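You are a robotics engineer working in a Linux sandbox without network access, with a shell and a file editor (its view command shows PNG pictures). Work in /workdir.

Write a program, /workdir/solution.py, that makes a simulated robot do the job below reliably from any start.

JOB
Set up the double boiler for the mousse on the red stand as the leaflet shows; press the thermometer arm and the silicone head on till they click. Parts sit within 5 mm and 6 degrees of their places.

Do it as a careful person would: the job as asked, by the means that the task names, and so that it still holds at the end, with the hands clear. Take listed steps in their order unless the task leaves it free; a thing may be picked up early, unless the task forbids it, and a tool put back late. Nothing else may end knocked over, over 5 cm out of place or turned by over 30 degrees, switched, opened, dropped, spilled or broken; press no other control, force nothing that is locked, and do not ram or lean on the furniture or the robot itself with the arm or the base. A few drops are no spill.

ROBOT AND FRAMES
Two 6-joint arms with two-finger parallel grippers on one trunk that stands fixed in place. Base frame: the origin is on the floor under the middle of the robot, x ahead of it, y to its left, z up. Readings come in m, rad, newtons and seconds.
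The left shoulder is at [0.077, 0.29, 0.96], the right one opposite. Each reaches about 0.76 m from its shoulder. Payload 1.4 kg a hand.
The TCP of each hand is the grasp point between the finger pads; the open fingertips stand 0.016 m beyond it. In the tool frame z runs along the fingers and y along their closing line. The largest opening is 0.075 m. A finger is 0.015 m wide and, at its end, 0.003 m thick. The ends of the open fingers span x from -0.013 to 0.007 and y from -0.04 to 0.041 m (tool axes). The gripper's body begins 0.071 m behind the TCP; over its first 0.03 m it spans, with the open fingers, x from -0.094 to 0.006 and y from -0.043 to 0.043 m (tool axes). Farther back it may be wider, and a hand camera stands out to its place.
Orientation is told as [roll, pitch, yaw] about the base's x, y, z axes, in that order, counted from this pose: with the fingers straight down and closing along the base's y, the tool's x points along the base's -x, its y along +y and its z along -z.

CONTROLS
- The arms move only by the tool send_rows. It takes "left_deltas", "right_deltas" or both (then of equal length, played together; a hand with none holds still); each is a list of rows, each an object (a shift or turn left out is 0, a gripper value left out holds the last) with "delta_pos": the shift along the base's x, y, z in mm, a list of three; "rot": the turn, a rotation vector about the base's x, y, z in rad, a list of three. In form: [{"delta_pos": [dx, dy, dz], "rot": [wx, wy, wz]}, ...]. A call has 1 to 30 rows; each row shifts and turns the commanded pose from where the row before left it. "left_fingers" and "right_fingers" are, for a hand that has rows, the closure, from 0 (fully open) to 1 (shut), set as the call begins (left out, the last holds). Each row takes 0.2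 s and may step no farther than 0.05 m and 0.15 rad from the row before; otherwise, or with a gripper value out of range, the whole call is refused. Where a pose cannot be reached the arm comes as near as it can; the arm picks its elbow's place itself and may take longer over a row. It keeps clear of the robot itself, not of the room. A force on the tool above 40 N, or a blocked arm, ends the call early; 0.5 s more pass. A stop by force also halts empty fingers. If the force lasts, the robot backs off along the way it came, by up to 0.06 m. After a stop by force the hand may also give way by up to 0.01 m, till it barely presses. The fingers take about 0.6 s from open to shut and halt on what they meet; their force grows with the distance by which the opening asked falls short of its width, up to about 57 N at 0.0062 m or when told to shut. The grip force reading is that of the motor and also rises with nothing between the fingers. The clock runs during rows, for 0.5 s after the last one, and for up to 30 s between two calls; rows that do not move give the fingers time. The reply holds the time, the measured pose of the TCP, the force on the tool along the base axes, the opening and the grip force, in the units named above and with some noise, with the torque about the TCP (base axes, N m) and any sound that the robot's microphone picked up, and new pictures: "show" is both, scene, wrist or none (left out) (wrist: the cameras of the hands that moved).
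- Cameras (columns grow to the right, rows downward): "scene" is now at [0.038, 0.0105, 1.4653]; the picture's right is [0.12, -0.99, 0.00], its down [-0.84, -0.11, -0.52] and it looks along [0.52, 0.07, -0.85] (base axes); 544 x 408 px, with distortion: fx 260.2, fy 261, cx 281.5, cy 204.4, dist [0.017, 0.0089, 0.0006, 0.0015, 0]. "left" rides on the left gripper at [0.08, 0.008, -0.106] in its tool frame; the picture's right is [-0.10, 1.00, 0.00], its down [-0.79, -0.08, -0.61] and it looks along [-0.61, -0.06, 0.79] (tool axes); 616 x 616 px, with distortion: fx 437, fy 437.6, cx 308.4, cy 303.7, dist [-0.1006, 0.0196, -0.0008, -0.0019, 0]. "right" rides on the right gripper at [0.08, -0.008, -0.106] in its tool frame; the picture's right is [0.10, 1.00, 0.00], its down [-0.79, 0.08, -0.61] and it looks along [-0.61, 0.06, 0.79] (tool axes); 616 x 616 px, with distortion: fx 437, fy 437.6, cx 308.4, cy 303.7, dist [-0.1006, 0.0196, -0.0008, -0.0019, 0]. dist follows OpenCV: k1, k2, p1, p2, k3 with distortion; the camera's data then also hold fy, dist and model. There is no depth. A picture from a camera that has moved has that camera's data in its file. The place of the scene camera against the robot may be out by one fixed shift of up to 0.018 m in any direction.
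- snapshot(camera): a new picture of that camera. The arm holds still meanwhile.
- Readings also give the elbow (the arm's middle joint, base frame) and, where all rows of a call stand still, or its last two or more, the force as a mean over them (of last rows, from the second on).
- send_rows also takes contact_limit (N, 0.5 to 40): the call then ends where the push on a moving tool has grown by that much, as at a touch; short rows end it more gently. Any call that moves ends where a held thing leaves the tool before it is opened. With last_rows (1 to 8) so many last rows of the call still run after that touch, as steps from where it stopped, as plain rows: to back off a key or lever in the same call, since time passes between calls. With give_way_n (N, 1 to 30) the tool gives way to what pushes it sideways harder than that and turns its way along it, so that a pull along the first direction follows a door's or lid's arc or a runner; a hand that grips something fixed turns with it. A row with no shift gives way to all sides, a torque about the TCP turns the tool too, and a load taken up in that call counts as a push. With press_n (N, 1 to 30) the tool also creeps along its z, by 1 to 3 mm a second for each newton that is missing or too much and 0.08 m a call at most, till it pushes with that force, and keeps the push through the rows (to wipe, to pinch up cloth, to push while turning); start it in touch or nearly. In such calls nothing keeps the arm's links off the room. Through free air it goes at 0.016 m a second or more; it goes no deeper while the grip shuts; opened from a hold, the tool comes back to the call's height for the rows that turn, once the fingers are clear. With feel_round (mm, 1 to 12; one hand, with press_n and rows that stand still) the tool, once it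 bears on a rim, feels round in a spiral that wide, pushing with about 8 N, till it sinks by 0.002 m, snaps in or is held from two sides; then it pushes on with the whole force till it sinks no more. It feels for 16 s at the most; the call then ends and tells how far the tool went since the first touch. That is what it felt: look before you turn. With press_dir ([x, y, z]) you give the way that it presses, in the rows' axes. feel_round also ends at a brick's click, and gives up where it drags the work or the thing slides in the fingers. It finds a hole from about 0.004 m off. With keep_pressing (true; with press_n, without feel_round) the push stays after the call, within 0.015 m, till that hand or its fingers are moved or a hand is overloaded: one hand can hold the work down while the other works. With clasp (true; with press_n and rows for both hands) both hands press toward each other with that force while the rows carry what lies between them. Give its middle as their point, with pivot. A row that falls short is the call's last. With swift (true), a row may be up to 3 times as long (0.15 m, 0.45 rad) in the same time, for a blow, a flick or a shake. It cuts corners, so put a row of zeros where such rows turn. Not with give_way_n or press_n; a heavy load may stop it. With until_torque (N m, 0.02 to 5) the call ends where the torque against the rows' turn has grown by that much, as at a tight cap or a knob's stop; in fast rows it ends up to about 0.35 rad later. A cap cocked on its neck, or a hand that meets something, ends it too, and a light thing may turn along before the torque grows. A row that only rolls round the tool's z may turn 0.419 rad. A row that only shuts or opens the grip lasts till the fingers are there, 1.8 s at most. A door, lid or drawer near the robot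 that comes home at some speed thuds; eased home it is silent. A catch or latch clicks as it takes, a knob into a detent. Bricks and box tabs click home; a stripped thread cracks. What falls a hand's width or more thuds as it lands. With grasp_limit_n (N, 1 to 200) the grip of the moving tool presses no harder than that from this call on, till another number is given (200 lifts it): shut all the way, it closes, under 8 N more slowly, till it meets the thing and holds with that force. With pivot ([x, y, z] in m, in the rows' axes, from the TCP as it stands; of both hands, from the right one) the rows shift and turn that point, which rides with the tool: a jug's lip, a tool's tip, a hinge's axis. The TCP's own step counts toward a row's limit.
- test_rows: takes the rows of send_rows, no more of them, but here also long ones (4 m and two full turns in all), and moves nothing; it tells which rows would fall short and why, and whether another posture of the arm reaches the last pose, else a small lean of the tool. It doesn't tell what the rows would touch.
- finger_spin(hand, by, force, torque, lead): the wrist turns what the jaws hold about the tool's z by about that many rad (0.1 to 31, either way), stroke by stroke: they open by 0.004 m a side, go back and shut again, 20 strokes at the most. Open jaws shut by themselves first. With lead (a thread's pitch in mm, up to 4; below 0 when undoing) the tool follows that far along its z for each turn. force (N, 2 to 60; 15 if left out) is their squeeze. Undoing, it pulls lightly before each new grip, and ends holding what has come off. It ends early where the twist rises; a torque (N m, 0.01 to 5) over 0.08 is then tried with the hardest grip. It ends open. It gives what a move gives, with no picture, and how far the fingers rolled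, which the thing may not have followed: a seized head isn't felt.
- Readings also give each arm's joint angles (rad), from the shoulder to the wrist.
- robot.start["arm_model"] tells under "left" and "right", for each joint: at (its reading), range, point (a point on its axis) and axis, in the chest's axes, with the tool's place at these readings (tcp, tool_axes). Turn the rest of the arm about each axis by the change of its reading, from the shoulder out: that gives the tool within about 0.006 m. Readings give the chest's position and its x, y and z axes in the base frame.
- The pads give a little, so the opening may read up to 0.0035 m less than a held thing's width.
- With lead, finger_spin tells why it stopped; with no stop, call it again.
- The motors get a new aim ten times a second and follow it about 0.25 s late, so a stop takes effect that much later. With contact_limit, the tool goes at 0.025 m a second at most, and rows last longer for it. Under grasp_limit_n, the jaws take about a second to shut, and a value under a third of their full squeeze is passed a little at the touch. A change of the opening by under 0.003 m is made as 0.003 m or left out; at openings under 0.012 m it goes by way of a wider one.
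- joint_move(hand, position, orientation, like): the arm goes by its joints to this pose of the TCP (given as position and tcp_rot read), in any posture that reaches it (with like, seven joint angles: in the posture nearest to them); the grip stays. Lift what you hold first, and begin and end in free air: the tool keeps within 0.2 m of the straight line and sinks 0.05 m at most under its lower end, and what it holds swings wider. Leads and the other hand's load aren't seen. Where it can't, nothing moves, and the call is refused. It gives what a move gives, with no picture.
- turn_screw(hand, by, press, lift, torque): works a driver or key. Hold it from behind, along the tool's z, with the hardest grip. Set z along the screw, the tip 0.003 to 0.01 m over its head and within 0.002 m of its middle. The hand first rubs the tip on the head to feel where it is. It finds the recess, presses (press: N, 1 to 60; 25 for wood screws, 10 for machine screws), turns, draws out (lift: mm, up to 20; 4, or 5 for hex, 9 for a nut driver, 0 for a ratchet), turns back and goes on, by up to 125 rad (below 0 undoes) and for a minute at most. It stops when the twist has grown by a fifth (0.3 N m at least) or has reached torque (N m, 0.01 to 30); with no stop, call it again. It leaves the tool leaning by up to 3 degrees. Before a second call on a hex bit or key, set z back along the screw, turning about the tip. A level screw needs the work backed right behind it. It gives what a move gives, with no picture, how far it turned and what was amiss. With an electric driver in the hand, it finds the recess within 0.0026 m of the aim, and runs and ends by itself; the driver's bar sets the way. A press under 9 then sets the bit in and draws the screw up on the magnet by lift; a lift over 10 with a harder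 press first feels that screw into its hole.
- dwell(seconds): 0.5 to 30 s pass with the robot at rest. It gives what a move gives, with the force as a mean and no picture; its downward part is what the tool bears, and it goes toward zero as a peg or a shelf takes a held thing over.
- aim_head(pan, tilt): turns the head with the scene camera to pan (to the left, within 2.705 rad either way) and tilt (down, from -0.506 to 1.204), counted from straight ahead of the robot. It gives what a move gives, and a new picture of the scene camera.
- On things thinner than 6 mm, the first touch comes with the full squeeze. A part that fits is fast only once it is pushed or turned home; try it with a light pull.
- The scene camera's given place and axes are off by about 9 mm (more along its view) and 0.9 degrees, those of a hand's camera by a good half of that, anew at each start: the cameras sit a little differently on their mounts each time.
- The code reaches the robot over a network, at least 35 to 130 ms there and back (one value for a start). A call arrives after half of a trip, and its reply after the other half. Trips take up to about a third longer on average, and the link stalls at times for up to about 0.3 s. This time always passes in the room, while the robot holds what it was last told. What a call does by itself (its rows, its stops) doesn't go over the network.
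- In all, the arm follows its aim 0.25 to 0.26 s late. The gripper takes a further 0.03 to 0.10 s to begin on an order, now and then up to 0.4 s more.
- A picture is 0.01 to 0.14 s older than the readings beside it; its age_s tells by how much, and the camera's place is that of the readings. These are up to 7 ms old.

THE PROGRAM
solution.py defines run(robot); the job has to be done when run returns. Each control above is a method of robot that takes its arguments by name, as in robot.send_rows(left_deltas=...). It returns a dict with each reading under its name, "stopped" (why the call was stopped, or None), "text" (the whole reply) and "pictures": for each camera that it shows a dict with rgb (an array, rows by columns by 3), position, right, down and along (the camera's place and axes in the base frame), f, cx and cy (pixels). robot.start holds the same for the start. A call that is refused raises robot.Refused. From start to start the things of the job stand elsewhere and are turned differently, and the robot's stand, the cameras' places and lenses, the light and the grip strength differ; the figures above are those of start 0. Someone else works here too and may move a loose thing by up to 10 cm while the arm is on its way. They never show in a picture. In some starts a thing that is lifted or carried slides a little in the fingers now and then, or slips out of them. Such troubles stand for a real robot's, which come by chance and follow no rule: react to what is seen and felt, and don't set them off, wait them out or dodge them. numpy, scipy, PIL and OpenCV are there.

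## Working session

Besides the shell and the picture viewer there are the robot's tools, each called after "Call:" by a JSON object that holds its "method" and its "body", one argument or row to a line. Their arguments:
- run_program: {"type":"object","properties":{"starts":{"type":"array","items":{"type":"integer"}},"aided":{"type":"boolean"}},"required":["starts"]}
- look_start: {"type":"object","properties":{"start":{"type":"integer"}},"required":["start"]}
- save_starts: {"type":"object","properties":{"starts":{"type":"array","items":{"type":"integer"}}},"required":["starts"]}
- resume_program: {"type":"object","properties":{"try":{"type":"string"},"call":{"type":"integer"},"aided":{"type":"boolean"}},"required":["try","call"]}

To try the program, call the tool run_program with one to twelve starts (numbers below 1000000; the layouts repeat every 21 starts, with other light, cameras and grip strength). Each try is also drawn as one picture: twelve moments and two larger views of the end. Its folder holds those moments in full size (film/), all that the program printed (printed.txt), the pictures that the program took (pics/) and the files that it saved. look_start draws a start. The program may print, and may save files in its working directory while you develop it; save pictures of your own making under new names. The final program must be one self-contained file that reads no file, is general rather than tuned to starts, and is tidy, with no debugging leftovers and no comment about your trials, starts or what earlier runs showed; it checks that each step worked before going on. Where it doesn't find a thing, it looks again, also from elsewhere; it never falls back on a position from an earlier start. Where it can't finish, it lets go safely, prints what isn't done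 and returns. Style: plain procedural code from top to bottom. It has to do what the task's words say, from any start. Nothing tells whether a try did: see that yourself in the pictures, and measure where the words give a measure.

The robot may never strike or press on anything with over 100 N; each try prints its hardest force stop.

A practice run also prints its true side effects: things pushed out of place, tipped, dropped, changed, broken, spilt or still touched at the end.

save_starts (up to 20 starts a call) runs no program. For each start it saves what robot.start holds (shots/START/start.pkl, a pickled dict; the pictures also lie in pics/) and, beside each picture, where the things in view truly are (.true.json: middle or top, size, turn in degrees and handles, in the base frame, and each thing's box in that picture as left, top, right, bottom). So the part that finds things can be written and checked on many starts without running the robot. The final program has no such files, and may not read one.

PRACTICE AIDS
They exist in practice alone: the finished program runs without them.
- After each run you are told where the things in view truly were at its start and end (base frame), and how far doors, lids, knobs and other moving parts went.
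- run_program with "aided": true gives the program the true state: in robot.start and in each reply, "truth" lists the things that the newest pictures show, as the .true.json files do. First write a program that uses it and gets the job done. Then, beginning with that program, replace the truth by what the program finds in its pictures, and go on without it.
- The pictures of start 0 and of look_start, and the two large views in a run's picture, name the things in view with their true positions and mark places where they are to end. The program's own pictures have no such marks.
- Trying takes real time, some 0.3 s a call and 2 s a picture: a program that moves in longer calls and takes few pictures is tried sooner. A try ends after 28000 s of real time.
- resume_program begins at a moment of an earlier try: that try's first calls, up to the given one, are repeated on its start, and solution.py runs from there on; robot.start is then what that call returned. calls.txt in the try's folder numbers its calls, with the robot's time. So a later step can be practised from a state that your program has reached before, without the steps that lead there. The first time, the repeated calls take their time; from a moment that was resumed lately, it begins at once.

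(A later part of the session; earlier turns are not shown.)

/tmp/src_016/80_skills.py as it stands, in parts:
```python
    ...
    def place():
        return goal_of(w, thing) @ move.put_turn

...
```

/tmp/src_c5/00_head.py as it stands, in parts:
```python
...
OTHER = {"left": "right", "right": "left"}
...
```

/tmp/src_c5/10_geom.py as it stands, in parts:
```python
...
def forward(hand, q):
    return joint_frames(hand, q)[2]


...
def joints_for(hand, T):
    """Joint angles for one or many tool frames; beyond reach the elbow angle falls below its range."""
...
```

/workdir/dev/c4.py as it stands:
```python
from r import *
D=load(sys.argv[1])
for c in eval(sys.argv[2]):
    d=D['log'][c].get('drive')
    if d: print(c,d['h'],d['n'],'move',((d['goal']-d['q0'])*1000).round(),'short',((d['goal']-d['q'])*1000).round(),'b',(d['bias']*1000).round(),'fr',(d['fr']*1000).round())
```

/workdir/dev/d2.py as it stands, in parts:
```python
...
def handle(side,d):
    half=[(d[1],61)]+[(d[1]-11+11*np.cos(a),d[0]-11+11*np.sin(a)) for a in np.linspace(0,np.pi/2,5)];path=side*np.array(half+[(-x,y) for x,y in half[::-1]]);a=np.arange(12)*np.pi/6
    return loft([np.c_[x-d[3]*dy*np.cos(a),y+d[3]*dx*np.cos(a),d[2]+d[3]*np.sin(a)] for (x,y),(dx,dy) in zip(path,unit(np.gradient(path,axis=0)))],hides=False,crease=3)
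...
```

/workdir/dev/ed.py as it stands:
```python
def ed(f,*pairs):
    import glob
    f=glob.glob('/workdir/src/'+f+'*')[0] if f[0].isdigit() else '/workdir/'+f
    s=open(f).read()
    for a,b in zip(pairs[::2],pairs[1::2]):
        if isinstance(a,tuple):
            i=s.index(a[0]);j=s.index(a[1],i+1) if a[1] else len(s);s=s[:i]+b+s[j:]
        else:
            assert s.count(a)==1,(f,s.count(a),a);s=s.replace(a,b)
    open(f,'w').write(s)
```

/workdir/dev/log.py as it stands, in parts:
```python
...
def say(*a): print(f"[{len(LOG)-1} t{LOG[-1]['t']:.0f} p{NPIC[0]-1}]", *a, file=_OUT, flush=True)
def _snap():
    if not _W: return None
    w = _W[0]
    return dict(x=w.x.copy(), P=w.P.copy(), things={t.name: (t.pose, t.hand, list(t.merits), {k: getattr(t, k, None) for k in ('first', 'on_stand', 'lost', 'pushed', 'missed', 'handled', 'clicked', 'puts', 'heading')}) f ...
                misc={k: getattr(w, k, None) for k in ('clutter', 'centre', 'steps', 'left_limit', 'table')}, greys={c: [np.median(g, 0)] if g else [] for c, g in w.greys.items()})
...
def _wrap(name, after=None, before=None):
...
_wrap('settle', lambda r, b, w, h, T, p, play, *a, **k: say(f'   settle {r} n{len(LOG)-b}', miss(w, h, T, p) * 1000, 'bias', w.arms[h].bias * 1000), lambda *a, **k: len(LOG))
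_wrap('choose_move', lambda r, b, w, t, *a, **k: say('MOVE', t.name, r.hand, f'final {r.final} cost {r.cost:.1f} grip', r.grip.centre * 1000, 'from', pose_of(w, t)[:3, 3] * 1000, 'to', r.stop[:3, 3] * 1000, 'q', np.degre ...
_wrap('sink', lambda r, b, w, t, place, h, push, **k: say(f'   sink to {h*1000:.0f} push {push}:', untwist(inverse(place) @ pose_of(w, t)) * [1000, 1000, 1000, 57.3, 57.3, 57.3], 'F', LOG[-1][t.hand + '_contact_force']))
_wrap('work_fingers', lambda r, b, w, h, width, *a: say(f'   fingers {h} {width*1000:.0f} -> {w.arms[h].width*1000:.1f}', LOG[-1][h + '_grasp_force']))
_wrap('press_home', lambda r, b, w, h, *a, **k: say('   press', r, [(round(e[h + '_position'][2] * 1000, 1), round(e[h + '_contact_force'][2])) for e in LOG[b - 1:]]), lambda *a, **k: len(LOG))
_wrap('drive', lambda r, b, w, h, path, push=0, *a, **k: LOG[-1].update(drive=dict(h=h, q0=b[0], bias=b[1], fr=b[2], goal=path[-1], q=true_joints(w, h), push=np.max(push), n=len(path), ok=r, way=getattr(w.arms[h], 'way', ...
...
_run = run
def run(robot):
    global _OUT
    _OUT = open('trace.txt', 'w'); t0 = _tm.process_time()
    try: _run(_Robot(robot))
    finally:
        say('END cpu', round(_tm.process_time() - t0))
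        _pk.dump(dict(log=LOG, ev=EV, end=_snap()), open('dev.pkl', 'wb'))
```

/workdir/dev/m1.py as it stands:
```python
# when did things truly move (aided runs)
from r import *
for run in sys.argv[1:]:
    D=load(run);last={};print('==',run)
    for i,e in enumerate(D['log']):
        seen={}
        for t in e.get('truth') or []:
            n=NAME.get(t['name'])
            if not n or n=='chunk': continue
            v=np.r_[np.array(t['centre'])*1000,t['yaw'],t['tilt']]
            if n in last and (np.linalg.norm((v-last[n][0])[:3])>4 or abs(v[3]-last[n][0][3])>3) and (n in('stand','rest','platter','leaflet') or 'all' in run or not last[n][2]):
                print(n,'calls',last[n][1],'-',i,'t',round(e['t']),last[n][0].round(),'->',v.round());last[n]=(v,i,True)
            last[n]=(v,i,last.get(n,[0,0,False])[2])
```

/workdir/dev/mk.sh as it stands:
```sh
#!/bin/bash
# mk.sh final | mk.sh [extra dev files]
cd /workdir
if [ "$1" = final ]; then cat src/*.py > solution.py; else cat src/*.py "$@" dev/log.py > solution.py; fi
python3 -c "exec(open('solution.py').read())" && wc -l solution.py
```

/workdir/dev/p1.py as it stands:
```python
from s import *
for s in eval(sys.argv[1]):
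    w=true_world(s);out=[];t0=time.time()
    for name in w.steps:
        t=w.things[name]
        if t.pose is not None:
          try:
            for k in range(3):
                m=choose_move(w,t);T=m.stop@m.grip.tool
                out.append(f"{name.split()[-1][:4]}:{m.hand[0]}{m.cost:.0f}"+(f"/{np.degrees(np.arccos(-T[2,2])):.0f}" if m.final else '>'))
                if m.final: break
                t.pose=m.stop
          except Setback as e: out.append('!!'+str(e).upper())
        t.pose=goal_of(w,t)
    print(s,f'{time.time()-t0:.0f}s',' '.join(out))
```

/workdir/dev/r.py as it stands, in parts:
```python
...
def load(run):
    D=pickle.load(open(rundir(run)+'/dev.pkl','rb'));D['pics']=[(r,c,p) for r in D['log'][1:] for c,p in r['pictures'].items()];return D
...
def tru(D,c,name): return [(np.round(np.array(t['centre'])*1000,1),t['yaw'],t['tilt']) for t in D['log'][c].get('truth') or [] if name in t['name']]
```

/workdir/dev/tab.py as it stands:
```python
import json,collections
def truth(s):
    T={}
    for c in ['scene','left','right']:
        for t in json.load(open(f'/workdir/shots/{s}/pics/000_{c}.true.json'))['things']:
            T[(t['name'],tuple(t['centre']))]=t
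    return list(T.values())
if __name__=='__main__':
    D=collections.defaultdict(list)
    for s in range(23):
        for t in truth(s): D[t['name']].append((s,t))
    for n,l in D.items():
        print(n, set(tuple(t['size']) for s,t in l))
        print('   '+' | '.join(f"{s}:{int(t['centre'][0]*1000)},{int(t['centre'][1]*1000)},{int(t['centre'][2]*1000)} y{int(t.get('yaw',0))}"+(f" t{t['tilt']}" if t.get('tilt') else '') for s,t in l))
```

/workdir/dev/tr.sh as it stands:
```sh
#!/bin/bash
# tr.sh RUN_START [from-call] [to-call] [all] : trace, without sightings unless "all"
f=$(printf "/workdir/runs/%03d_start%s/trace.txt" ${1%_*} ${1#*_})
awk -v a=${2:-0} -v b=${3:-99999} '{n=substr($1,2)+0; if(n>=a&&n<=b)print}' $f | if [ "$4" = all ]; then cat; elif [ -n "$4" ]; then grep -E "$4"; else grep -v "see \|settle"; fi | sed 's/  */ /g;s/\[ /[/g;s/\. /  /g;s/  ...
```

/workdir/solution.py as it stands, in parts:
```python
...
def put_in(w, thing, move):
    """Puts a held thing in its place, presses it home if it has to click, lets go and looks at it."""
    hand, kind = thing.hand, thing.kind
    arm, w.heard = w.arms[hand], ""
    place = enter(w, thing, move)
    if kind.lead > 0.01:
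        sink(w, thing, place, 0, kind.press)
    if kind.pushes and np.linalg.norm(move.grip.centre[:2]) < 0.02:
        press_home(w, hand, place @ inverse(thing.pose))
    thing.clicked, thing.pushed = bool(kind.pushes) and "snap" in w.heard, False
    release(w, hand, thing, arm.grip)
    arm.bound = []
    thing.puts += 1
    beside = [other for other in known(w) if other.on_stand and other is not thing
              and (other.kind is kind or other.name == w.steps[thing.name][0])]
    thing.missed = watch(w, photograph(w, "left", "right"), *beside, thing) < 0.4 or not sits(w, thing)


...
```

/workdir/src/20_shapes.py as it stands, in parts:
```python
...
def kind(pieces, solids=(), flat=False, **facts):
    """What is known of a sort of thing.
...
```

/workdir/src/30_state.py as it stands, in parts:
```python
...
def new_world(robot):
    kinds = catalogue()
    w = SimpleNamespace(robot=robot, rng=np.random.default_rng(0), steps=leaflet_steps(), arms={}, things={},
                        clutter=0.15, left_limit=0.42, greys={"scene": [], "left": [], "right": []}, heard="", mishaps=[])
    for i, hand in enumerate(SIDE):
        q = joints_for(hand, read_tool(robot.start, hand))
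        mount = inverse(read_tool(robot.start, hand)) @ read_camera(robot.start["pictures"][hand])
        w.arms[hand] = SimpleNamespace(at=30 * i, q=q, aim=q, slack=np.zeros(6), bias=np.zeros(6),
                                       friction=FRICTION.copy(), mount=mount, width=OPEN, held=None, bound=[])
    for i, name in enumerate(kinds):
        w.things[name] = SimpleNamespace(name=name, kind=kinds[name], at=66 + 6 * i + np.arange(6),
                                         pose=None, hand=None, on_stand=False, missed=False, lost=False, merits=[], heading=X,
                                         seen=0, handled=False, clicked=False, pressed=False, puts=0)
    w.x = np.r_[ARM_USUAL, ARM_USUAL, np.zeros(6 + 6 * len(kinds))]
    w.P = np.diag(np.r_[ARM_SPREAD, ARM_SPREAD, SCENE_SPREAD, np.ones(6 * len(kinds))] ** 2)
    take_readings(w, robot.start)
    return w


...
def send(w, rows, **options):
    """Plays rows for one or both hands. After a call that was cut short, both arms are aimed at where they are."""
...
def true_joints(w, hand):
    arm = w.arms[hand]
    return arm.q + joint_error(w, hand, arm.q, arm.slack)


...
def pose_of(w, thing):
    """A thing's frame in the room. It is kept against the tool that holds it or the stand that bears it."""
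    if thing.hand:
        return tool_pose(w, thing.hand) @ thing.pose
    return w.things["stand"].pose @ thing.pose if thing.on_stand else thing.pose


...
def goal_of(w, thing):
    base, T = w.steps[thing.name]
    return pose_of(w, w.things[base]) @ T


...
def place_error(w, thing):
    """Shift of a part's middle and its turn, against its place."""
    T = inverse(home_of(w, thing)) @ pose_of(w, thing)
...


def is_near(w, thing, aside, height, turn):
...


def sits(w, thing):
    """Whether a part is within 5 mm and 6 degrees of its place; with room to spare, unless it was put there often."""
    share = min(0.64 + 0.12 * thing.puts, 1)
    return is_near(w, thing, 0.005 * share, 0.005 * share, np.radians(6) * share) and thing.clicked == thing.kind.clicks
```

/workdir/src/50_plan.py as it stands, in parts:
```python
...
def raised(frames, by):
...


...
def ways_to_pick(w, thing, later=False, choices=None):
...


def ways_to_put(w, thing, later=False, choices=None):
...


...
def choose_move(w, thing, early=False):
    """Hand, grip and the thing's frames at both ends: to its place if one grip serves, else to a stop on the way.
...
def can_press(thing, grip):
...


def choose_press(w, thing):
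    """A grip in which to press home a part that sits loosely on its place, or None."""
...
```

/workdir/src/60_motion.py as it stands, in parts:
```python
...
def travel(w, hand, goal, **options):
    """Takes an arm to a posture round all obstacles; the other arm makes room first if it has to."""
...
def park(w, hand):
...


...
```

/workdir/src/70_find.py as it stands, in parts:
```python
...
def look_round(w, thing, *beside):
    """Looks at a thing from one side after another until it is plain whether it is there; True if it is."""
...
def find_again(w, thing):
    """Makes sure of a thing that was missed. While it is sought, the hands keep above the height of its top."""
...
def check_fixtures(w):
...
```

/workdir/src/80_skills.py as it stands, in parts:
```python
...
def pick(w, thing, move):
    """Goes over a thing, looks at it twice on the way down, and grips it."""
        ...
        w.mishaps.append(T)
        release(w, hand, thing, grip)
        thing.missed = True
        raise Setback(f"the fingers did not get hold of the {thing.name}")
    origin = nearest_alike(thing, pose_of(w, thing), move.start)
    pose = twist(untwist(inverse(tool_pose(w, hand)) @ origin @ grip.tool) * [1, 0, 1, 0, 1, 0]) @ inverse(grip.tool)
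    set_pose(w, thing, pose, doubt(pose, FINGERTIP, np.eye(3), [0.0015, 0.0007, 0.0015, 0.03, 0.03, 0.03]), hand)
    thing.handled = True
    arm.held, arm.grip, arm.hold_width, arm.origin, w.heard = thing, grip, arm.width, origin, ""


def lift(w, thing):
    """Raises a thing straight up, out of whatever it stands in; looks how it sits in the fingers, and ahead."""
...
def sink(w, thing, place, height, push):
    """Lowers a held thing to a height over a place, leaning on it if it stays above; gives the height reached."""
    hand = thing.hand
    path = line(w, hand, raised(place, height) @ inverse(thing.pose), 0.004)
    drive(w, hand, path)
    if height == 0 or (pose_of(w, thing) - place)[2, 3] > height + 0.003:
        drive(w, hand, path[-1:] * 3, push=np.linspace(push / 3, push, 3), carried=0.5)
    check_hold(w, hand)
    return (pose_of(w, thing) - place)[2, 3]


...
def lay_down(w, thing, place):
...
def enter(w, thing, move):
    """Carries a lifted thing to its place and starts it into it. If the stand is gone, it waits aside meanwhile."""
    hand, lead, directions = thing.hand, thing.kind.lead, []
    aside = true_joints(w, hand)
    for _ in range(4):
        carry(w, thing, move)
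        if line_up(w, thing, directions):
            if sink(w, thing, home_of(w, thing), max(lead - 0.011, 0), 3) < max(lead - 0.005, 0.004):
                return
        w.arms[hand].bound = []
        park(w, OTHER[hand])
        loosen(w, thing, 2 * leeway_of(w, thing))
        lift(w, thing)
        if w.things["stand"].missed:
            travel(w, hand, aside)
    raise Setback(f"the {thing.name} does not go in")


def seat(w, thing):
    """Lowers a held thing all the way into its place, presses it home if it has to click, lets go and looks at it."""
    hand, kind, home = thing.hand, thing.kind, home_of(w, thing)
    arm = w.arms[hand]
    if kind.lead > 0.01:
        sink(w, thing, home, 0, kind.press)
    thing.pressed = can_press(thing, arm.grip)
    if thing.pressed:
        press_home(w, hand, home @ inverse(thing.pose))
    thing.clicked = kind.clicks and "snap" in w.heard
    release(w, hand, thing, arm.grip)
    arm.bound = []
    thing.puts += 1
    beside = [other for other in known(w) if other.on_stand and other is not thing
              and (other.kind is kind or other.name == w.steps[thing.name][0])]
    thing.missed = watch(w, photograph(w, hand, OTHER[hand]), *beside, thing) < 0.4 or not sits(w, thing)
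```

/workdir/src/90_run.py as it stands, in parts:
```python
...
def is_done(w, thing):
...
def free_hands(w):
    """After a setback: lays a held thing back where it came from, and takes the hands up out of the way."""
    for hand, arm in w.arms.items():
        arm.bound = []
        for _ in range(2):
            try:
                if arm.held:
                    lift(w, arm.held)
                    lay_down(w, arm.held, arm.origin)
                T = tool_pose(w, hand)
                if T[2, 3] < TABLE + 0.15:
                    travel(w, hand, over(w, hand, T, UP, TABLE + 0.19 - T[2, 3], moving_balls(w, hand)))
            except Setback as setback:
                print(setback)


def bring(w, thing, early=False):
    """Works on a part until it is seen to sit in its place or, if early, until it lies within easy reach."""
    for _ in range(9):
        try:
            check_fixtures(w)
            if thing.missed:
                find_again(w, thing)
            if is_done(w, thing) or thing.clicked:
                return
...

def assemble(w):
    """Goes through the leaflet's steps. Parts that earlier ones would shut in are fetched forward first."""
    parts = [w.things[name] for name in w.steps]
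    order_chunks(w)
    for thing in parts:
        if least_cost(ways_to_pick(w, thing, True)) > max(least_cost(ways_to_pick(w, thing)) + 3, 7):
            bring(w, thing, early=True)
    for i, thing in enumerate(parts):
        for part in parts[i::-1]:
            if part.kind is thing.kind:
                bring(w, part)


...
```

```bash
cd /workdir/dev && python3 - <<'E'
from ed import ed
ed('30',('def sits(',None),'''def sits(w, thing):
    """Whether a part has clicked, if it has to, and is within the allowed share of 5 mm and 6 degrees of its place."""
    return is_near(w, thing, *thing.allowed * np.array([0.005, 0.005, np.radians(6)])) and thing.clicked == thing.kind.clicks
''','pressed=False, puts=0','pressed=False, allowed=0.64')
ed('80','thing.puts += 1','thing.allowed = min(thing.allowed + 0.12, 1)',
'''arm.origin, w.heard = thing, grip, arm.width, origin, ""''','arm.origin = thing, grip, arm.width, origin',
'''    arm = w.arms[hand]
    park(w, OTHER[hand])
    planned''','''    arm, w.heard = w.arms[hand], ""
    park(w, OTHER[hand])
    planned''','''    hand = thing.hand
    check_fixtures(w)
''','''    hand = thing.hand
''','''            travel(w, hand, aside)
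''','''            travel(w, hand, aside)
        check_fixtures(w)
''')
ed('90',('def bring(','        except Setback as setback:\n            print(setback)\n            free_hands'),'''def handle(w, thing, early):
    """Takes a part in hand once: to press it home, to put it in its place, or to lay it down for a better grip."""
    press = choose_press(w, thing)
    move = press or choose_move(w, thing, early)
    pick(w, thing, move)
    if not press:
        lift(w, thing)
        check_fixtures(w)
        if move.stop is not None:
            lay_down(w, thing, move.stop)
            return
        enter(w, thing, move)
    seat(w, thing)


def bring(w, thing, early=False):
    """Works on a part until it is seen to sit in its place or, if early, until it lies within easy reach."""
    for _ in range(10):
        try:
            check_fixtures(w)
            if thing.missed:
                find_again(w, thing)
            if is_done(w, thing) or thing.clicked:
                return
            handle(w, thing, early)
            if early:
                return
''','def run(robot):','''def review(w):
    """Looks the whole set-up over, and sets right what has shifted since and bears no other part."""
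    parts = [w.things[name] for name in w.steps]
    bearing = ["bowl"] + [base for base, _ in w.steps.values()]
    look_round(w, w.things["stand"], *parts)
    for thing in parts:
        thing.allowed = 1
        if not is_done(w, thing):
            thing.missed = not look_round(w, thing, w.things[w.steps[thing.name][0]])
        if not is_done(w, thing) and thing.name not in bearing:
            bring(w, thing)


def run(robot):''','''        assemble(w)
''','''        assemble(w)
        review(w)
''')
ed('dev/log.py',"'pushed', 'missed', 'handled', 'clicked', 'puts'","'pressed', 'missed', 'handled', 'clicked', 'allowed'",
("_wrap('choose_move'","_wrap('sink'"),'''_mv = lambda r, b, w, t, *a, **k: r and say('MOVE', t.name, r.hand, f'gap {r.gap*1000:.0f} grip', r.grip.centre * 1000, 'from', (pose_of(w, t)[:3, 3] * 1000).round(), '' if r.stop is None else f'STOP {(r.stop[:3, 3] * 1000).round()}', 'q', np.degrees(joints_for(r.hand, r.start @ r.grip.tool)).round())
_wrap('choose_move', _mv); _wrap('choose_press', lambda r, *a: r and (say('REGRIP'), _mv(r, *a)))
_wrap('review', lambda r, b, w: say('REVIEW', *[f"{n[-4:]}:{np.linalg.norm(e[:3])*1000:.1f}/{np.degrees(np.linalg.norm(e[3:])):.0f}" for n in w.steps for e in [place_error(w, w.things[n])]]))
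''',"say('   press', r, [","say('   press', w.heard, [")
ed('dev/p1.py',('                m=choose_move','          except'),'''                m=choose_move(w,t);p=ways_to_pick(w,t)[m.choice];u=m.stop is None and ways_to_put(w,t,choices=[m.choice])[m.choice]
                out.append(f"{name.split()[-1][:4]}:{m.hand[0]}{p.cost:.0f}"+(f"/{u.cost:.0f}" if u else '>'))
                if u: break
                t.pose=m.stop
            if t.kind.clicks and not can_press(t,m.grip):
                t.pose=raised(goal_of(w,t),.003);m=choose_press(w,t);out.append(f'REGRIP {m.hand[0]} gap{m.gap*1000:.0f}' if m else '!!NOPRESS')
''')
E
(python3 p1.py "range(0,21,2)" > /tmp/a.txt & python3 p1.py "range(1,21,2)" > /tmp/b.txt; wait); sort -n /tmp/a.txt /tmp/b.txt
```

```text
0 6s pot:l1/0 bowl:l0/1 1:l1/1 2:l2/3 3:l3/9 cup:r0/1 arm:r1> arm:l3/3 REGRIP l gap4 ther:l5/1 hand:r0> hand:r3/1 head:r2/0 spat:r0> spat:l1/1
1 3s pot:l0/0 bowl:l0/1 1:l1/1 2:l2/2 3:l3/2 cup:r0/1 arm:r1/3 ther:r4/2 hand:r2/2 head:r2/1 spat:r1/3
2 3s pot:l1/0 bowl:l0/1 1:l1/1 2:l1/2 3:l2/2 cup:r0/1 arm:r1/3 ther:l1/2 hand:r2/2 head:r2/1 spat:r1/2
3 4s pot:l1/0 bowl:l0/1 1:l1/1 !!NO GRIP REACHES THE CHUNK 2 3:l2/2 cup:r0/1 arm:l2/3 ther:r1/1 hand:r3/3 head:r2/1 spat:r1> spat:l1/1
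4 4s pot:l1/0 bowl:l0/1 1:l1/1 2:l2/2 3:l2/2 cup:r1/1 arm:r2/3 ther:r3/1 hand:r2/4 head:r2/1 spat:r0> spat:r1> spat:l1/1
5 2s pot:l0/0 bowl:l0/1 1:l2/1 2:l1/2 3:l1/3 cup:l1/1 arm:r4/4 REGRIP r gap6 hand:r3/1 head:r2/0 spat:r1/2
6 7s pot:l0/0 bowl:l0/1 1:l1/1 2:l1/3 3:l1/7 cup:l1/1 arm:r3> arm:l4/4 REGRIP r gap3 ther:l3> ther:l0/1 hand:r0> hand:r2/0 head:r2/0 spat:r1/4
7 4s pot:l0/1 bowl:l0/1 !!NO GRIP REACHES THE CHUNK 1 2:l1/2 3:l2/2 cup:l0/1 arm:r4> arm:r1/3 ther:r4/0 hand:r2/2 head:r2/1 spat:r1/2
8 3s pot:l1/0 bowl:l0/1 1:l4/1 2:r2/2 3:l1/2 cup:r0/1 arm:r1/3 ther:r1/0 hand:r2/2 head:r1/1 spat:r1/2
9 6s pot:l1/1 bowl:l0/1 1:l1/1 2:l1/2 3:l3/2 cup:r0/1 arm:l1/3 ther:r5> ther:r0/0 hand:r0> hand:r1/1 head:r2/1 spat:r1> spat:l1/1
10 4s pot:l0/0 bowl:l0/1 1:l1/1 2:l1/3 3:l1/6 cup:r0/1 arm:r5/4 REGRIP r gap6 ther:r1> ther:r0/1 hand:r3/1 head:r2/0 spat:r1/2
11 4s pot:l1/0 bowl:l0/1 1:l1/1 2:l1/2 3:l2/2 cup:r0/1 arm:r5> arm:r1/3 ther:l2/2 hand:r3/2 head:r2/1 spat:r1/2
12 7s pot:l1/1 bowl:l0/1 1:l2/1 2:l1/8 3:l1/9 cup:r0/1 arm:r2> arm:l4/4 REGRIP r gap6 ther:r8> ther:r0/1 hand:r0> hand:r3/1 head:r1/0 spat:r0> spat:l1/1
13 3s pot:l1/1 bowl:l0/1 1:l4/1 2:l1/2 3:l2/2 cup:r0/1 arm:l1/3 ther:r2/1 hand:r3/1 head:r1/1 spat:r1/2
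14 3s pot:l1/0 bowl:l0/1 1:l1/1 2:l2/2 3:l1/2 cup:l1/1 arm:l2/3 ther:r4/2 hand:r2/1 head:r2/0 spat:r1/1
15 6s pot:l0/0 bowl:l0/1 1:l1/1 2:l2/2 3:l1/2 cup:r0/1 arm:r1> arm:l1/3 ther:r2> ther:r0/1 hand:r2/1 head:r1/0 spat:r1/1
16 5s pot:l0/1 bowl:l0/1 1:l4/5 2:l2/2 3:r2> 3:l1/2 cup:r0/1 arm:l1/3 ther:r0/0 hand:r2/1 head:r1/1 spat:r1/2
17 6s pot:l0/0 bowl:l0/1 1:l1/1 2:l1/3 3:l2/3 cup:r0/1 arm:r7/3 REGRIP l gap9 ther:r7> ther:r0/1 hand:r0> hand:r2/0 head:r2/1 spat:r0> spat:l1/1
18 6s pot:l1/1 bowl:l0/1 1:l1/1 2:l4/2 3:l1/2 cup:r1/1 arm:r7> arm:l1/3 ther:l3> ther:r1/0 hand:r2/1 head:r2/1 spat:r0/2
19 3s pot:l0/0 bowl:l0/1 1:l1/1 2:l1/2 3:l2/2 cup:r0/1 arm:r2/4 ther:r1/0 hand:r3/1 head:r2/1 spat:r1/2
20 4s pot:l0/1 bowl:l0/1 1:l1/1 2:l1/2 3:l1/2 cup:r0/1 arm:r5/3 REGRIP l gap10 ther:r2> ther:r0/1 hand:r4/2 head:r2/0 spat:r4/2
```

```bash
cd /workdir/dev && python3 - <<'E'
from s import *
for s in range(21):
    T=truth(s);C=[t for t in T if 'chunk' in t['name']];P=np.array([t['centre'] for t in C])*1000
    d=sorted(np.linalg.norm(P[i,:2]-P[j,:2]) for i in range(len(P)) for j in range(i))
    print(s,[(int(t['centre'][0]*1000),int(t['centre'][1]*1000),int(t['centre'][2]*1000),t['tilt']) for t in C],int(d[0]))
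E
```

```text
0 [(367, -37, 748, 0), (378, 22, 752, 18), (422, -107, 752, 15)] 60
1 [(320, -27, 756, 0), (311, 55, 752, 18), (330, -189, 748, 0)] 82
2 [(320, -160, 748, 0), (310, 37, 756, 0), (289, -47, 753, 24)] 86
3 [(398, -113, 748, 0), (644, 126, 748, 0), (332, 74, 753, 17)] 198
4 [(351, -96, 748, 0), (348, 219, 748, 0), (321, 174, 756, 0)] 52
5 [(405, 133, 753, 22), (385, 27, 756, 0), (384, -120, 748, 0)] 107
6 [(471, 248, 748, 0), (388, -28, 748, 0), (407, 142, 756, 0)] 123
7 [(596, 105, 748, 0), (341, -150, 748, 0), (297, 175, 748, 0)] 307
8 [(272, 290, 748, 0), (336, -210, 748, 0), (324, -149, 748, 0)] 62
9 [(374, 100, 756, 0), (332, 3, 752, 22), (368, -161, 748, 0)] 105
10 [(363, -1, 753, 21), (368, 152, 756, 0), (343, -63, 748, 0)] 65
11 [(356, -27, 756, 0), (339, -153, 748, 0), (279, 115, 748, 0)] 127
12 [(368, 100, 748, 0), (464, 188, 748, 0), (370, -3, 748, 0)] 103
13 [(266, 396, 748, 0), (330, -57, 748, 0), (329, 147, 756, 0)] 204
14 [(554, 313, 748, 0), (349, 230, 748, 0), (338, 50, 755, 25)] 180
15 [(299, -77, 748, 0), (310, 171, 756, 0), (287, 3, 752, 20)] 80
16 [(543, 230, 748, 0), (282, 169, 756, 0), (234, 199, 756, 0)] 56
17 [(347, 85, 756, 0), (385, -51, 756, 0), (315, -18, 748, 0)] 77
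18 [(247, -81, 748, 0), (238, 121, 753, 19), (304, -31, 748, 0)] 75
19 [(389, -113, 748, 0), (336, -130, 748, 0), (319, 147, 748, 0)] 55
20 [(383, -40, 754, 22), (373, -95, 748, 0), (314, 0, 748, 0)] 55
```

```bash
cd /workdir && dev/mk.sh dev/fb.py
```

```text
2113 solution.py
```

Call:
{"method": "run_program", "body": {
  "starts": [31,33,30,41],
  "aided": true
}}

```text
start 31: the program ran to its end; ended at 1315 s after 664 calls; force stops 3, the hardest at 42 N; side effects: none; picture: runs/022_start31/film.png
truly, at the start (base frame, m): pot stand middle [0.565, 0.039, 0.821], turned -93.0 degrees; small steel pot middle [0.418, 0.425, 0.776], turned 176.0 degrees; small glass bowl middle [0.636, 0.412, 0.773], turned -1.0 degrees; chocolate chunk middle [0.363, -0.001, 0.753], turned -92.0 degrees; chocolate chunk middle [0.368, 0.152, 0.756], turned -16.0 degrees; chocolate chunk middle [0.343, -0.063, 0.748], turned -60.0 degrees; yolk cup middle [0.379, 0.231, 0.761], turned -67.0 degrees; beech spatula middle [0.466, -0.358, 0.763], turned -87.0 degrees; spatula handle middle [0.466, -0.298, 0.764], turned -87.0 degrees; dial thermometer middle [0.708, -0.229, 0.751], turned -131.0 degrees; silicone head middle [0.396, -0.231, 0.765], turned -87.0 degrees; thermometer arm middle [0.494, -0.225, 0.755], turned -177.0 degrees; chocolate platter middle [0.39, 0.07, 0.744], turned -80.0 degrees; utensil rest middle [0.472, -0.29, 0.793], turned -87.0 degrees
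truly, at the end (base frame, m): pot stand middle [0.577, 0.033, 0.821], turned -92.0 degrees; small steel pot middle [0.58, 0.117, 0.784], turned 89.0 degrees; small glass bowl middle [0.58, 0.116, 0.815], turned -17.0 degrees; chocolate chunk middle [0.559, 0.105, 0.795], turned -61.0 degrees; chocolate chunk middle [0.598, 0.104, 0.795], turned 58.0 degrees; chocolate chunk middle [0.58, 0.139, 0.795], turned -2.0 degrees; yolk cup middle [0.532, -0.063, 0.769], turned -91.0 degrees; beech spatula middle [0.627, -0.036, 0.863], turned -92.0 degrees; spatula handle middle [0.626, -0.1, 0.837], turned -92.0 degrees; dial thermometer middle [0.579, 0.08, 0.867], turned 140.0 degrees; silicone head middle [0.626, -0.1, 0.936], turned -92.0 degrees; thermometer arm middle [0.578, 0.044, 0.897], turned -91.0 degrees; door lever middle [0.189, 0.572, 1.021], turned to -0.0 degrees (shut 0.0, open 40.0); utensil rest middle [0.472, -0.289, 0.793], turned -87.0 degrees; chocolate platter middle [0.39, 0.07, 0.744], turned -80.0 degrees
truly, parts that move: door lever turns from 0 (shut) to 40 (open) degrees: -0 at the start, -0 to -0 on the way, -0 at the end
the thermometer arm does not go in
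the thermometer arm does not go in
the thermometer arm lies differently
the fingers did not get hold of the thermometer arm
the thermometer lies differently
The double boiler is set up.

start 33: the program ran to its end; ended at 1095 s after 522 calls; force stops 3, the hardest at 40 N; side effects: none; picture: runs/022_start33/film.png
truly, at the start (base frame, m): pot stand middle [0.587, -0.017, 0.821], turned -93.0 degrees; small steel pot middle [0.455, 0.322, 0.776], turned -88.0 degrees; small glass bowl middle [0.634, 0.326, 0.773], turned -94.0 degrees; chocolate chunk middle [0.368, 0.1, 0.748], turned -164.0 degrees; chocolate chunk middle [0.464, 0.188, 0.748], turned 5.0 degrees; chocolate chunk middle [0.37, -0.003, 0.748], turned -6.0 degrees; yolk cup middle [0.445, 0.121, 0.761], turned -103.0 degrees; beech spatula middle [0.55, -0.433, 0.763], turned -93.0 degrees; spatula handle middle [0.558, -0.373, 0.764], turned -93.0 degrees; dial thermometer middle [0.69, -0.344, 0.755], turned 132.0 degrees; silicone head middle [0.496, -0.298, 0.765], turned -93.0 degrees; thermometer arm middle [0.422, -0.163, 0.752], turned 105.0 degrees; chocolate platter middle [0.423, -0.05, 0.744], turned -90.0 degrees; door lever middle [0.239, 0.472, 1.021], turned to -0.0 degrees (shut 0.0, open 40.0); utensil rest middle [0.564, -0.365, 0.793], turned -93.0 degrees
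truly, at the end (base frame, m): pot stand middle [0.589, -0.017, 0.821], turned -92.0 degrees; small steel pot middle [0.593, 0.065, 0.784], turned 88.0 degrees; small glass bowl middle [0.592, 0.066, 0.815], turned -123.0 degrees; chocolate chunk middle [0.593, 0.091, 0.795], turned 177.0 degrees; chocolate chunk middle [0.571, 0.057, 0.795], turned 116.0 degrees; chocolate chunk middle [0.611, 0.055, 0.795], turned -33.0 degrees; yolk cup middle [0.544, -0.112, 0.769], turned -129.0 degrees; beech spatula middle [0.638, -0.086, 0.863], turned -92.0 degrees; spatula handle middle [0.635, -0.15, 0.837], turned -92.0 degrees; dial thermometer middle [0.592, 0.031, 0.867], turned 66.0 degrees; silicone head middle [0.635, -0.15, 0.936], turned -92.0 degrees; thermometer arm middle [0.589, -0.005, 0.897], turned -92.0 degrees; door lever middle [0.239, 0.472, 1.021], turned to -0.0 degrees (shut 0.0, open 40.0); utensil rest middle [0.561, -0.374, 0.793], turned -96.0 degrees; chocolate platter middle [0.423, -0.05, 0.744], turned -90.0 degrees; door middle [-0.05, 0.472, 0.999], turned to 0.0 degrees (shut 0.0, open 100.0)
truly, parts that move: door lever turns from 0 (shut) to 40 (open) degrees: -0 at the start, -0 to -0 on the way, -0 at the end; door turns from 0 (shut) to 100 (open) degrees: 0 at the start, 0 to 0 on the way, 0 at the end
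the fingers did not get hold of the thermometer
The double boiler is set up.

start 30: the program ran to its end; ended at 1057 s after 501 calls; force stops 0; side effects: none; picture: runs/022_start30/film.png
truly, at the start (base frame, m): pot stand middle [0.521, 0.05, 0.821], turned -91.0 degrees; small steel pot middle [0.426, 0.368, 0.776], turned -86.0 degrees; small glass bowl middle [0.605, 0.367, 0.773], turned -96.0 degrees; chocolate chunk middle [0.374, 0.1, 0.756], turned 87.0 degrees; chocolate chunk middle [0.332, 0.003, 0.752], turned -70.0 degrees; chocolate chunk middle [0.368, -0.161, 0.748], turned 168.0 degrees; yolk cup middle [0.384, 0.196, 0.761], turned -68.0 degrees; beech spatula middle [0.562, -0.37, 0.763], turned -93.0 degrees; spatula handle middle [0.569, -0.31, 0.764], turned -93.0 degrees; dial thermometer middle [0.708, -0.292, 0.755], turned -104.0 degrees; silicone head middle [0.507, -0.235, 0.765], turned -93.0 degrees; thermometer arm middle [0.386, -0.021, 0.755], turned -79.0 degrees; chocolate platter middle [0.377, 0.029, 0.744], turned -90.0 degrees; utensil rest middle [0.576, -0.302, 0.793], turned -93.0 degrees
truly, at the end (base frame, m): pot stand middle [0.521, 0.05, 0.821], turned -91.0 degrees; small steel pot middle [0.522, 0.133, 0.784], turned 91.0 degrees; small glass bowl middle [0.523, 0.132, 0.815], turned -116.0 degrees; chocolate chunk middle [0.521, 0.156, 0.795], turned 88.0 degrees; chocolate chunk middle [0.543, 0.121, 0.795], turned 58.0 degrees; chocolate chunk middle [0.5, 0.123, 0.795], turned -152.0 degrees; yolk cup middle [0.478, -0.048, 0.769], turned -100.0 degrees; beech spatula middle [0.569, -0.018, 0.863], turned -91.0 degrees; spatula handle middle [0.572, -0.083, 0.837],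 turned -91.0 degrees; dial thermometer middle [0.522, 0.096, 0.867], turned 165.0 degrees; silicone head middle [0.572, -0.083, 0.936], turned -91.0 degrees; thermometer arm middle [0.521, 0.061, 0.897], turned -91.0 degrees; door lever middle [0.189, 0.572, 1.021], turned to -0.0 degrees (shut 0.0, open 40.0); utensil rest middle [0.576, -0.302, 0.793], turned -93.0 degrees; chocolate platter middle [0.377, 0.029, 0.744], turned -90.0 degrees
truly, parts that move: door lever turns from 0 (shut) to 40 (open) degrees: -0 at the start, -0 to -0 on the way, -0 at the end
the chunk 1 lies differently
The double boiler is set up.

start 41: the program ran to its end; ended at 989 s after 499 calls; force stops 0; side effects: none; picture: runs/022_start41/film.png
truly, at the start (base frame, m): pot stand middle [0.521, 0.091, 0.821], turned -89.0 degrees; small steel pot middle [0.401, 0.394, 0.776], turned -99.0 degrees; small glass bowl middle [0.669, 0.401, 0.773], turned -12.0 degrees; chocolate chunk middle [0.383, -0.041, 0.754], turned -112.0 degrees; chocolate chunk middle [0.373, -0.095, 0.748], turned 168.0 degrees; chocolate chunk middle [0.314, -0.001, 0.748], turned 63.0 degrees; yolk cup middle [0.355, 0.199, 0.761], turned -154.0 degrees; beech spatula middle [0.506, -0.307, 0.763], turned -88.0 degrees; spatula handle middle [0.507, -0.247, 0.764], turned -88.0 degrees; dial thermometer middle [0.703, -0.338, 0.797], turned 153.0 degrees; silicone head middle [0.438, -0.179, 0.765], turned -88.0 degrees; thermometer arm middle [0.536, -0.175, 0.755], turned -178.0 degrees; chocolate platter middle [0.379, 0.057, 0.744], turned -92.0 degrees; utensil rest middle [0.513, -0.239, 0.793], turned -88.0 degrees; door lever middle [0.189, 0.572, 1.021],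 turned to -0.0 degrees (shut 0.0, open 40.0)
truly, at the end (base frame, m): pot stand middle [0.521, 0.091, 0.821], turned -89.0 degrees; small steel pot middle [0.518, 0.174, 0.784], turned 91.0 degrees; small glass bowl middle [0.517, 0.173, 0.815], turned -13.0 degrees; chocolate chunk middle [0.539, 0.163, 0.795], turned -29.0 degrees; chocolate chunk middle [0.52, 0.197, 0.795], turned 180.0 degrees; chocolate chunk middle [0.499, 0.163, 0.795], turned -148.0 degrees; yolk cup middle [0.481, -0.006, 0.769], turned 176.0 degrees; beech spatula middle [0.574, 0.024, 0.863], turned -91.0 degrees; spatula handle middle [0.576, -0.04, 0.837], turned -90.0 degrees; dial thermometer middle [0.521, 0.139, 0.867], turned -66.0 degrees; silicone head middle [0.576, -0.04, 0.936], turned -93.0 degrees; thermometer arm middle [0.521, 0.102, 0.897], turned -89.0 degrees; door lever middle [0.189, 0.572, 1.021], turned to -0.0 degrees (shut 0.0, open 40.0); utensil rest middle [0.513, -0.239, 0.793], turned -88.0 degrees; chocolate platter middle [0.379, 0.057, 0.744], turned -92.0 degrees
truly, parts that move: door lever turns from 0 (shut) to 40 (open) degrees: -0 at the start, -0 to -0 on the way, -0 at the end
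The double boiler is set up.
```

```bash
cd /workdir/dev; W=135 ./tr.sh 22_31 0 9999 "MOVE th|REPLY|SETB|REGRIP|press|sink to [03] push 3|REVIEW|PLACED th" | awk '/MOVE th arm/{f=1} f' | head -50; python3 m1.py 22_31 22_33 22_30 22_41 | grep -E "==|stand|leaflet|rest|platter" | cut -c1-130
```

```text
[199 p81] MOVE th arm right gap 9 grip [0 75.3 7 ] from [469 -228 747.] q [17 42 114 -18 118 28.]
[286 p109] SETBACK the th arm does not go in
[300 p113] MOVE th arm right gap 11 grip [0 75.3 7 ] from [463 -228 756.] q [17 41 112 -12 119 27.]
[385 p141] SETBACK the th arm does not go in
[391 p144] REPLY stopped in row 3 (right hand): the force on the tool passed its limit at 40 N (the readings are from after the stop); 
[394 p144] REPLY stopped in row 5 (right hand): the force on the tool passed its limit at 40 N (the readings are from after the stop); 
[397 p144] REPLY stopped in row 3 (right hand): the force on the tool passed its limit at 42 N (the readings are from after the stop); 
[405 p145] MOVE th arm right gap 4 grip [0 75.3 7 ] from [458 -240 763.] q [14 38 113 -10 112 26.]
[409 p147] SETBACK the th arm lies differently
[412 p148] MOVE th arm right gap 8 grip [0 1 7.] from [462 -240 749.] STOP [415 -154 740.] q [10 53 78 51 95 5.]
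[433 p153] MOVE th arm left gap 13 grip [0 75.3 7 ] from [415 -154 742.] q [39 50 95 -2 63 -31.]
[461 p163] sink to 3 push 3: [-0.3 -0.6 4.1 -0.1 0.3 -0.1] F [2.0, -0.2, 2.6]
[463 p163] sink to 0 push 3: [0.3 -0.1 -1 -0 -0 0 ] F [3.5, -0.3, 5.0]
[469 p166] REGRIP
[469 p166] MOVE th arm left gap 3 grip [0 17 7.] from [576 14 890.] q [31 53 118 -83 89 -85.]
[482 p168] SETBACK the fingers did not get hold of the th arm
[484 p169] REGRIP
[484 p169] MOVE th arm right gap 2 grip [0 17 7.] from [588 8 891.] q [42 55 101 -62 113 -93.]
[496 p171] sink to 0 push 3: [-0.7 0.4 -0.7 0.2 0 -0 ] F [-0.9, 1.4, 0.8]
[497 p171] REPLY None ['heard: snap']
[497 p171] press snap [(883.6, 1), (882.8, -2)]
[501 p173] MOVE th right gap 5 grip [0 0 109.] from [766 -258 742.] STOP [494 -127 741.] q [-0 81 32 37 65 53.]
[529 p178] MOVE th right gap 23 grip [0 0 109.] from [494 -126 744.] q [42 48 87 45 95 -92.]
[531 p179] SETBACK the th lies differently
[534 p180] MOVE th right gap 26 grip [0 0 109.] from [493 -129 744.] q [41 43 95 41 94 -99.]
[622 p214] sink to 0 push 3: [2.9 2.5 14.3 1.2 -2.1 0.1] F [0.1, 0.7, 6.1]
[623 p214] REPLY None ['heard: snap']
[623 p214] press snap [(929.8, 6), (915.0, 2)]
[662 p228] REVIEW pot:1.8/1 bowl:1.8/0 nk 1:1.0/1 nk 2:0.6/2 nk 3:0.5/2 cup:1.5/2 arm:0.5/2 eter:2.3/2 ndle:1.4/1 head:0.5/1 tula:1.7/1
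== 22_31
stand calls 475 - 476 t 951 [565.  39. 821. -93.   0.] -> [569.  37. 821. -92.   0.]
stand calls 476 - 477 t 953 [569.  37. 821. -92.   0.] -> [575.  34. 821. -92.   0.]
== 22_33
rest calls 316 - 317 t 693 [ 564. -369.  793.  -94.    0.] -> [ 561. -372.  793.  -95.    0.]
== 22_30
== 22_41
```

```bash
cd /workdir/dev && W=150 ./tr.sh 22_31 209 260 "settle|sink|arm m|REPLY" | head -24; python3 c4.py 22_31 "range(222,236)"; python3 - <<'E'
from r import *
D=load('22_31')
for c in range(226,232):
    e=D['log'][c];d=e.get('drive')
    if d: print(c,np.degrees(d['goal']).round(1),e['right_joint angles'],e['right_contact_force'])
E
```

```text
[210 p84] see r84 th arm m0.39 w0.28 s5 sh0.90 [1.8 2.6 -2.4] [2.2 -0.4 -2 ]
[210 p84] see r84 th arm m0.40 w0.30 s7 sh0.90 wide [8.6 -1.5 -5.9] [2.1 3.8 -0.4]
[214 p87] see r86 th arm m0.33 w0.28 s0 sh0.89 [-0.3 -0 0 ] [0.3 0.1 0.2]
[214 p87] see r86 th arm m0.47 w0.43 s13 sh0.99 wide [-1.7 -10.1 -5.7] [-1.2 5.9 3 ]
[214 p87] see l87 th arm m0.41 w0.33 s6 sh0.66 [-2.4 -0.1 -6.5] [3.1 0.5 -1.5]
[214 p87] see l87 th arm m0.64 w0.02 s8 sh0.67 wide [-8.6 -7.6 -7.5] [6.1 -3 -3.9]
[214 p87] see r86 th arm m0.42 w0.34 s7 sh0.98 [5 -4 -2.5] [1.9 -1.3 5.2]
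[218 p87] settle False n4 [-5.4 -1.3 -13.2] bias [-0.1 -3.1 10 -6.4 0.8 2.4]
[220 p89] see r88 th arm m0.38 w0.35 s0 sh0.95 [0.7 0.6 -0.4] [-0.2 0.3 0.1]
[220 p89] see r88 th arm m0.50 w0.46 s11 sh0.98 wide [-0.1 -9.7 10.2] [-6.2 9.3 4.1]
[220 p89] see l89 th arm m0.62 w0.44 s1 sh0.64 [-0.6 0.1 -0.5] [-0.6 0.1 -0.5]
[220 p89] see l89 th arm m0.78 w0.72 s1 sh0.64 wide [-4.1 -1.5 0.6] [-1.7 0 -2.2]
[220 p89] see r88 th arm m0.39 w0.37 s1 sh0.97 [-0.3 -0.5 0.6] [0.2 -0.4 -0.4]
[224 p89] settle False n4 [-4.3 -0.1 -9.3] bias [-0.1 -3.1 10 -6.4 0.8 2.4]
[227 p90] see r90 th arm m0.90 w0.88 s12 sh0.95 [-12.8 7.5 6.5] [-4.5 1 -11.2]
[231 p93] see r92 th arm m0.91 w0.88 s0 sh0.93 [-0 0.1 -0 ] [0 0.1 -0 ]
[231 p93] see l93 th arm m0.61 w0.25 s6 sh0.71 [-1 -0.3 -2.9] [-0 0.3 -0.1]
[231 p93] see l93 th arm m0.87 w0.79 s1 sh0.70 wide [-0.6 -3.2 -4.2] [0.9 0.7 0.2]
[231 p93] see r92 th arm m0.91 w0.88 s17 sh0.94 [0.4 2.9 3.9] [-0.9 -0.6 -0.3]
[236 p93] settle False n5 [-5.1 -0.5 -9.3] bias [0.4 -12.7 19.7 -17 -2.5 0.7]
[238 p95] see r94 th arm m0.66 w0.56 s1 sh0.94 [0.2 0.1 0.1] [-0.1 -0.1 0.1]
[238 p95] see r94 th arm m0.94 w0.92 s0 sh0.92 wide [0.2 0.4 1.2] [-1 0.3 0.2]
[238 p95] see l95 th arm m0.68 w0.37 s2 sh0.57 [-0.5 0.2 -1.5] [0.1 0.1 -0.1]
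[238 p95] see l95 th arm m0.88 w0.86 s1 sh0.63 wide [-1.1 -3.8 -2.2] [0.9 0.2 -0.2]
222 right 4 move [  0. -26.  41. -16.   0.   3.] short [ -0.  24. -75.  18.   2. -10.] b [ -0. -12.  20. -12.   1.   3.] fr [ 6. 18. 10. 25. 17. 13.]
223 right 3 move [ -0.  24. -75.  18.   2. -10.] short [-0. -0. 12. 16. -6.  0.] b [-0. -4. 10. -6.  2. -0.] fr [ 6. 14. 10. 29. 17. 11.]
224 right 4 move [-0. -0. 12. 16. -6.  0.] short [ -0.  -1.  -1. -16.   1.   3.] b [-0. -4. 14. -0. -0. -0.] fr [ 6. 14. 10. 26. 15. 11.]
225 left 11 move [  60. -221. -232.  513.  839. 1001.] short [ 5. 13. -6.  4.  7.  6.] b [-1. -4.  1. -3. -3. -4.] fr [ 4. 16. 18. 14. 16. 13.]
226 right 7 move [  0. -51. -12.  10.   6.  16.] short [ 0.  2. -2. -0. -8. -5.] b [-0. -3. 10. -6.  1.  2.] fr [ 6. 21. 10. 22. 17. 13.]
229 right 4 move [ -44.   72.  -45.    8. -200. -175.] short [  1. -31.  39. -39.  -1.   1.] b [ 0. -2.  9. -6. -2.  0.] fr [ 6. 20. 10. 22. 15. 12.]
230 left 10 move [ 700.  170.   57. -421.  230. 1089.] short [ 4. -2.  4. -7.  6.  7.] b [ 1.  1. -1. -2. -0. -2.] fr [ 5. 13. 19. 14. 17. 14.]
232 right 3 move [  4.  -9.  40. -57.  -2. -12.] short [ -4.  15. -24.   7.   0.  -4.] b [  0. -13.  20. -17.  -3.   1.] fr [ 6. 14. 10. 16. 15. 12.]
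233 right 3 move [ -4.  15. -24.   7.   0.  -4.] short [ -2. -48. 108. -47.  -1.   6.] b [ -1.  -7.  11. -15.  -2.  -1.] fr [ 5. 18. 10. 14. 15. 13.]
234 right 3 move [ -2. -48. 108. -47.  -1.   6.] short [ -2.  25. -36.  45.  -0.   4.] b [ -2. -18.  22. -25.  -3.   1.] fr [ 6. 12. 10. 20. 15. 12.]
235 right 4 move [ -2.  25. -36.  45.  -0.   4.] short [  0.  -5.  47. -22.   0.  -7.] b [ -2.  -9.  11. -15.  -3.   3.] fr [ 6. 12. 10. 26. 15. 13.]
226 [ 32.5  62.1  25.3  43.9  66.5 -22.9] [0.572, 1.08, 0.0, 0.443, 0.813, 1.189, -0.37] [3.1, 1.6, -0.5]
229 [ 30.   65.5  25.3  43.7  55.6 -32.5] [0.524, 1.182, 0.0, 0.382, 0.86, 0.99, -0.546] [3.7, 3.3, 0.9]
230 [ 37.6  -4.7 105.6  33.  101.7  60.7] [0.524, 1.178, 0.0, 0.4, 0.857, 0.988, -0.548] [2.3, 1.8, 1.3]
```

```bash
cd /workdir/dev && python3 r.py 22_31 "[83,84,86,90,93,144,167,168]" 4 400 "arm"; python3 - <<'E'
from r import *
D=load('22_31')
for c in [205,210,214,227,231,300,387,390,400,405]:
    print(c,tru(D,c,'r arm'))
for c in range(384,400):
    e=D['log'][c];d=e.get('drive');print(c,e['call'][0],np.round(np.array(e['right_position'])*1000),e['right_contact_force'],d and (d['h'],d['n'],d['push'],(forward(d['h'],d['goal'])[:3,3]*1000).round()))
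E
```

```text
205 [(array([ 494., -225.,  755.]), -177.0, 0)]
210 [(array([ 490., -214.,  791.]), 166.0, 2)]
214 [(array([552.,  51., 947.]), -110.0, 3)]
227 [(array([549.,  50., 952.]), -108.0, 4)]
231 [(array([554.,  45., 919.]), -96.0, 5)]
300 [(array([ 490., -226.,  755.]), -176.0, 0)]
387 [(array([558.,  48., 966.]), -96.0, 2)]
390 [(array([ 483., -237.,  776.]), -176.0, 4)]
400 [(array([ 484., -235.,  778.]), -175.0, 4)]
405 [(array([ 485., -236.,  755.]), -175.0, 0)]
384 send_rows [569.  81. 938.] [1.0, -0.4, -1.6] None
385 send_rows [569.  81. 938.] [0.9, 0.4, -1.8] None
386 send_rows [570.  82. 970.] [3.3, 2.3, -2.1] ('right', 7, np.int64(0), array([577.,  85., 977.]))
387 send_rows [570.  82. 970.] [3.1, 1.1, -0.5] None
388 send_rows [570.  82. 971.] [2.8, 1.7, -1.1] None
389 send_rows [ 518. -234.  772.] [-10.8, -5.4, 20.0] ('right', 25, np.int64(0), array([ 537., -224.,  790.]))
390 send_rows [ 519. -234.  772.] [-10.1, -4.9, 18.7] None
391 send_rows [ 519. -232.  774.] [-2.7, 0.5, 7.7] None
392 joint_move [ 519. -233.  774.] [-3.1, -1.3, 7.0] None
393 joint_move [ 519. -233.  775.] [-1.4, -0.7, 4.7] ('right', 3, np.int64(0), array([ 537., -224.,  777.]))
394 send_rows [ 519. -232.  773.] [-1.9, 1.0, 7.3] None
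395 joint_move [ 519. -232.  774.] [-1.9, -1.0, 6.4] None
396 joint_move [ 519. -233.  774.] [-1.5, -0.8, 4.9] ('right', 6, np.int64(0), array([ 537., -224.,  765.]))
397 send_rows [ 520. -232.  774.] [-1.6, 0.4, 6.9] None
398 joint_move [ 520. -232.  775.] [-0.5, -0.5, 4.2] None
399 joint_move [ 520. -233.  775.] [-1.1, -0.1, 4.3] ('right', 3, np.float64(1.5), array([ 537., -224.,  765.]))
```

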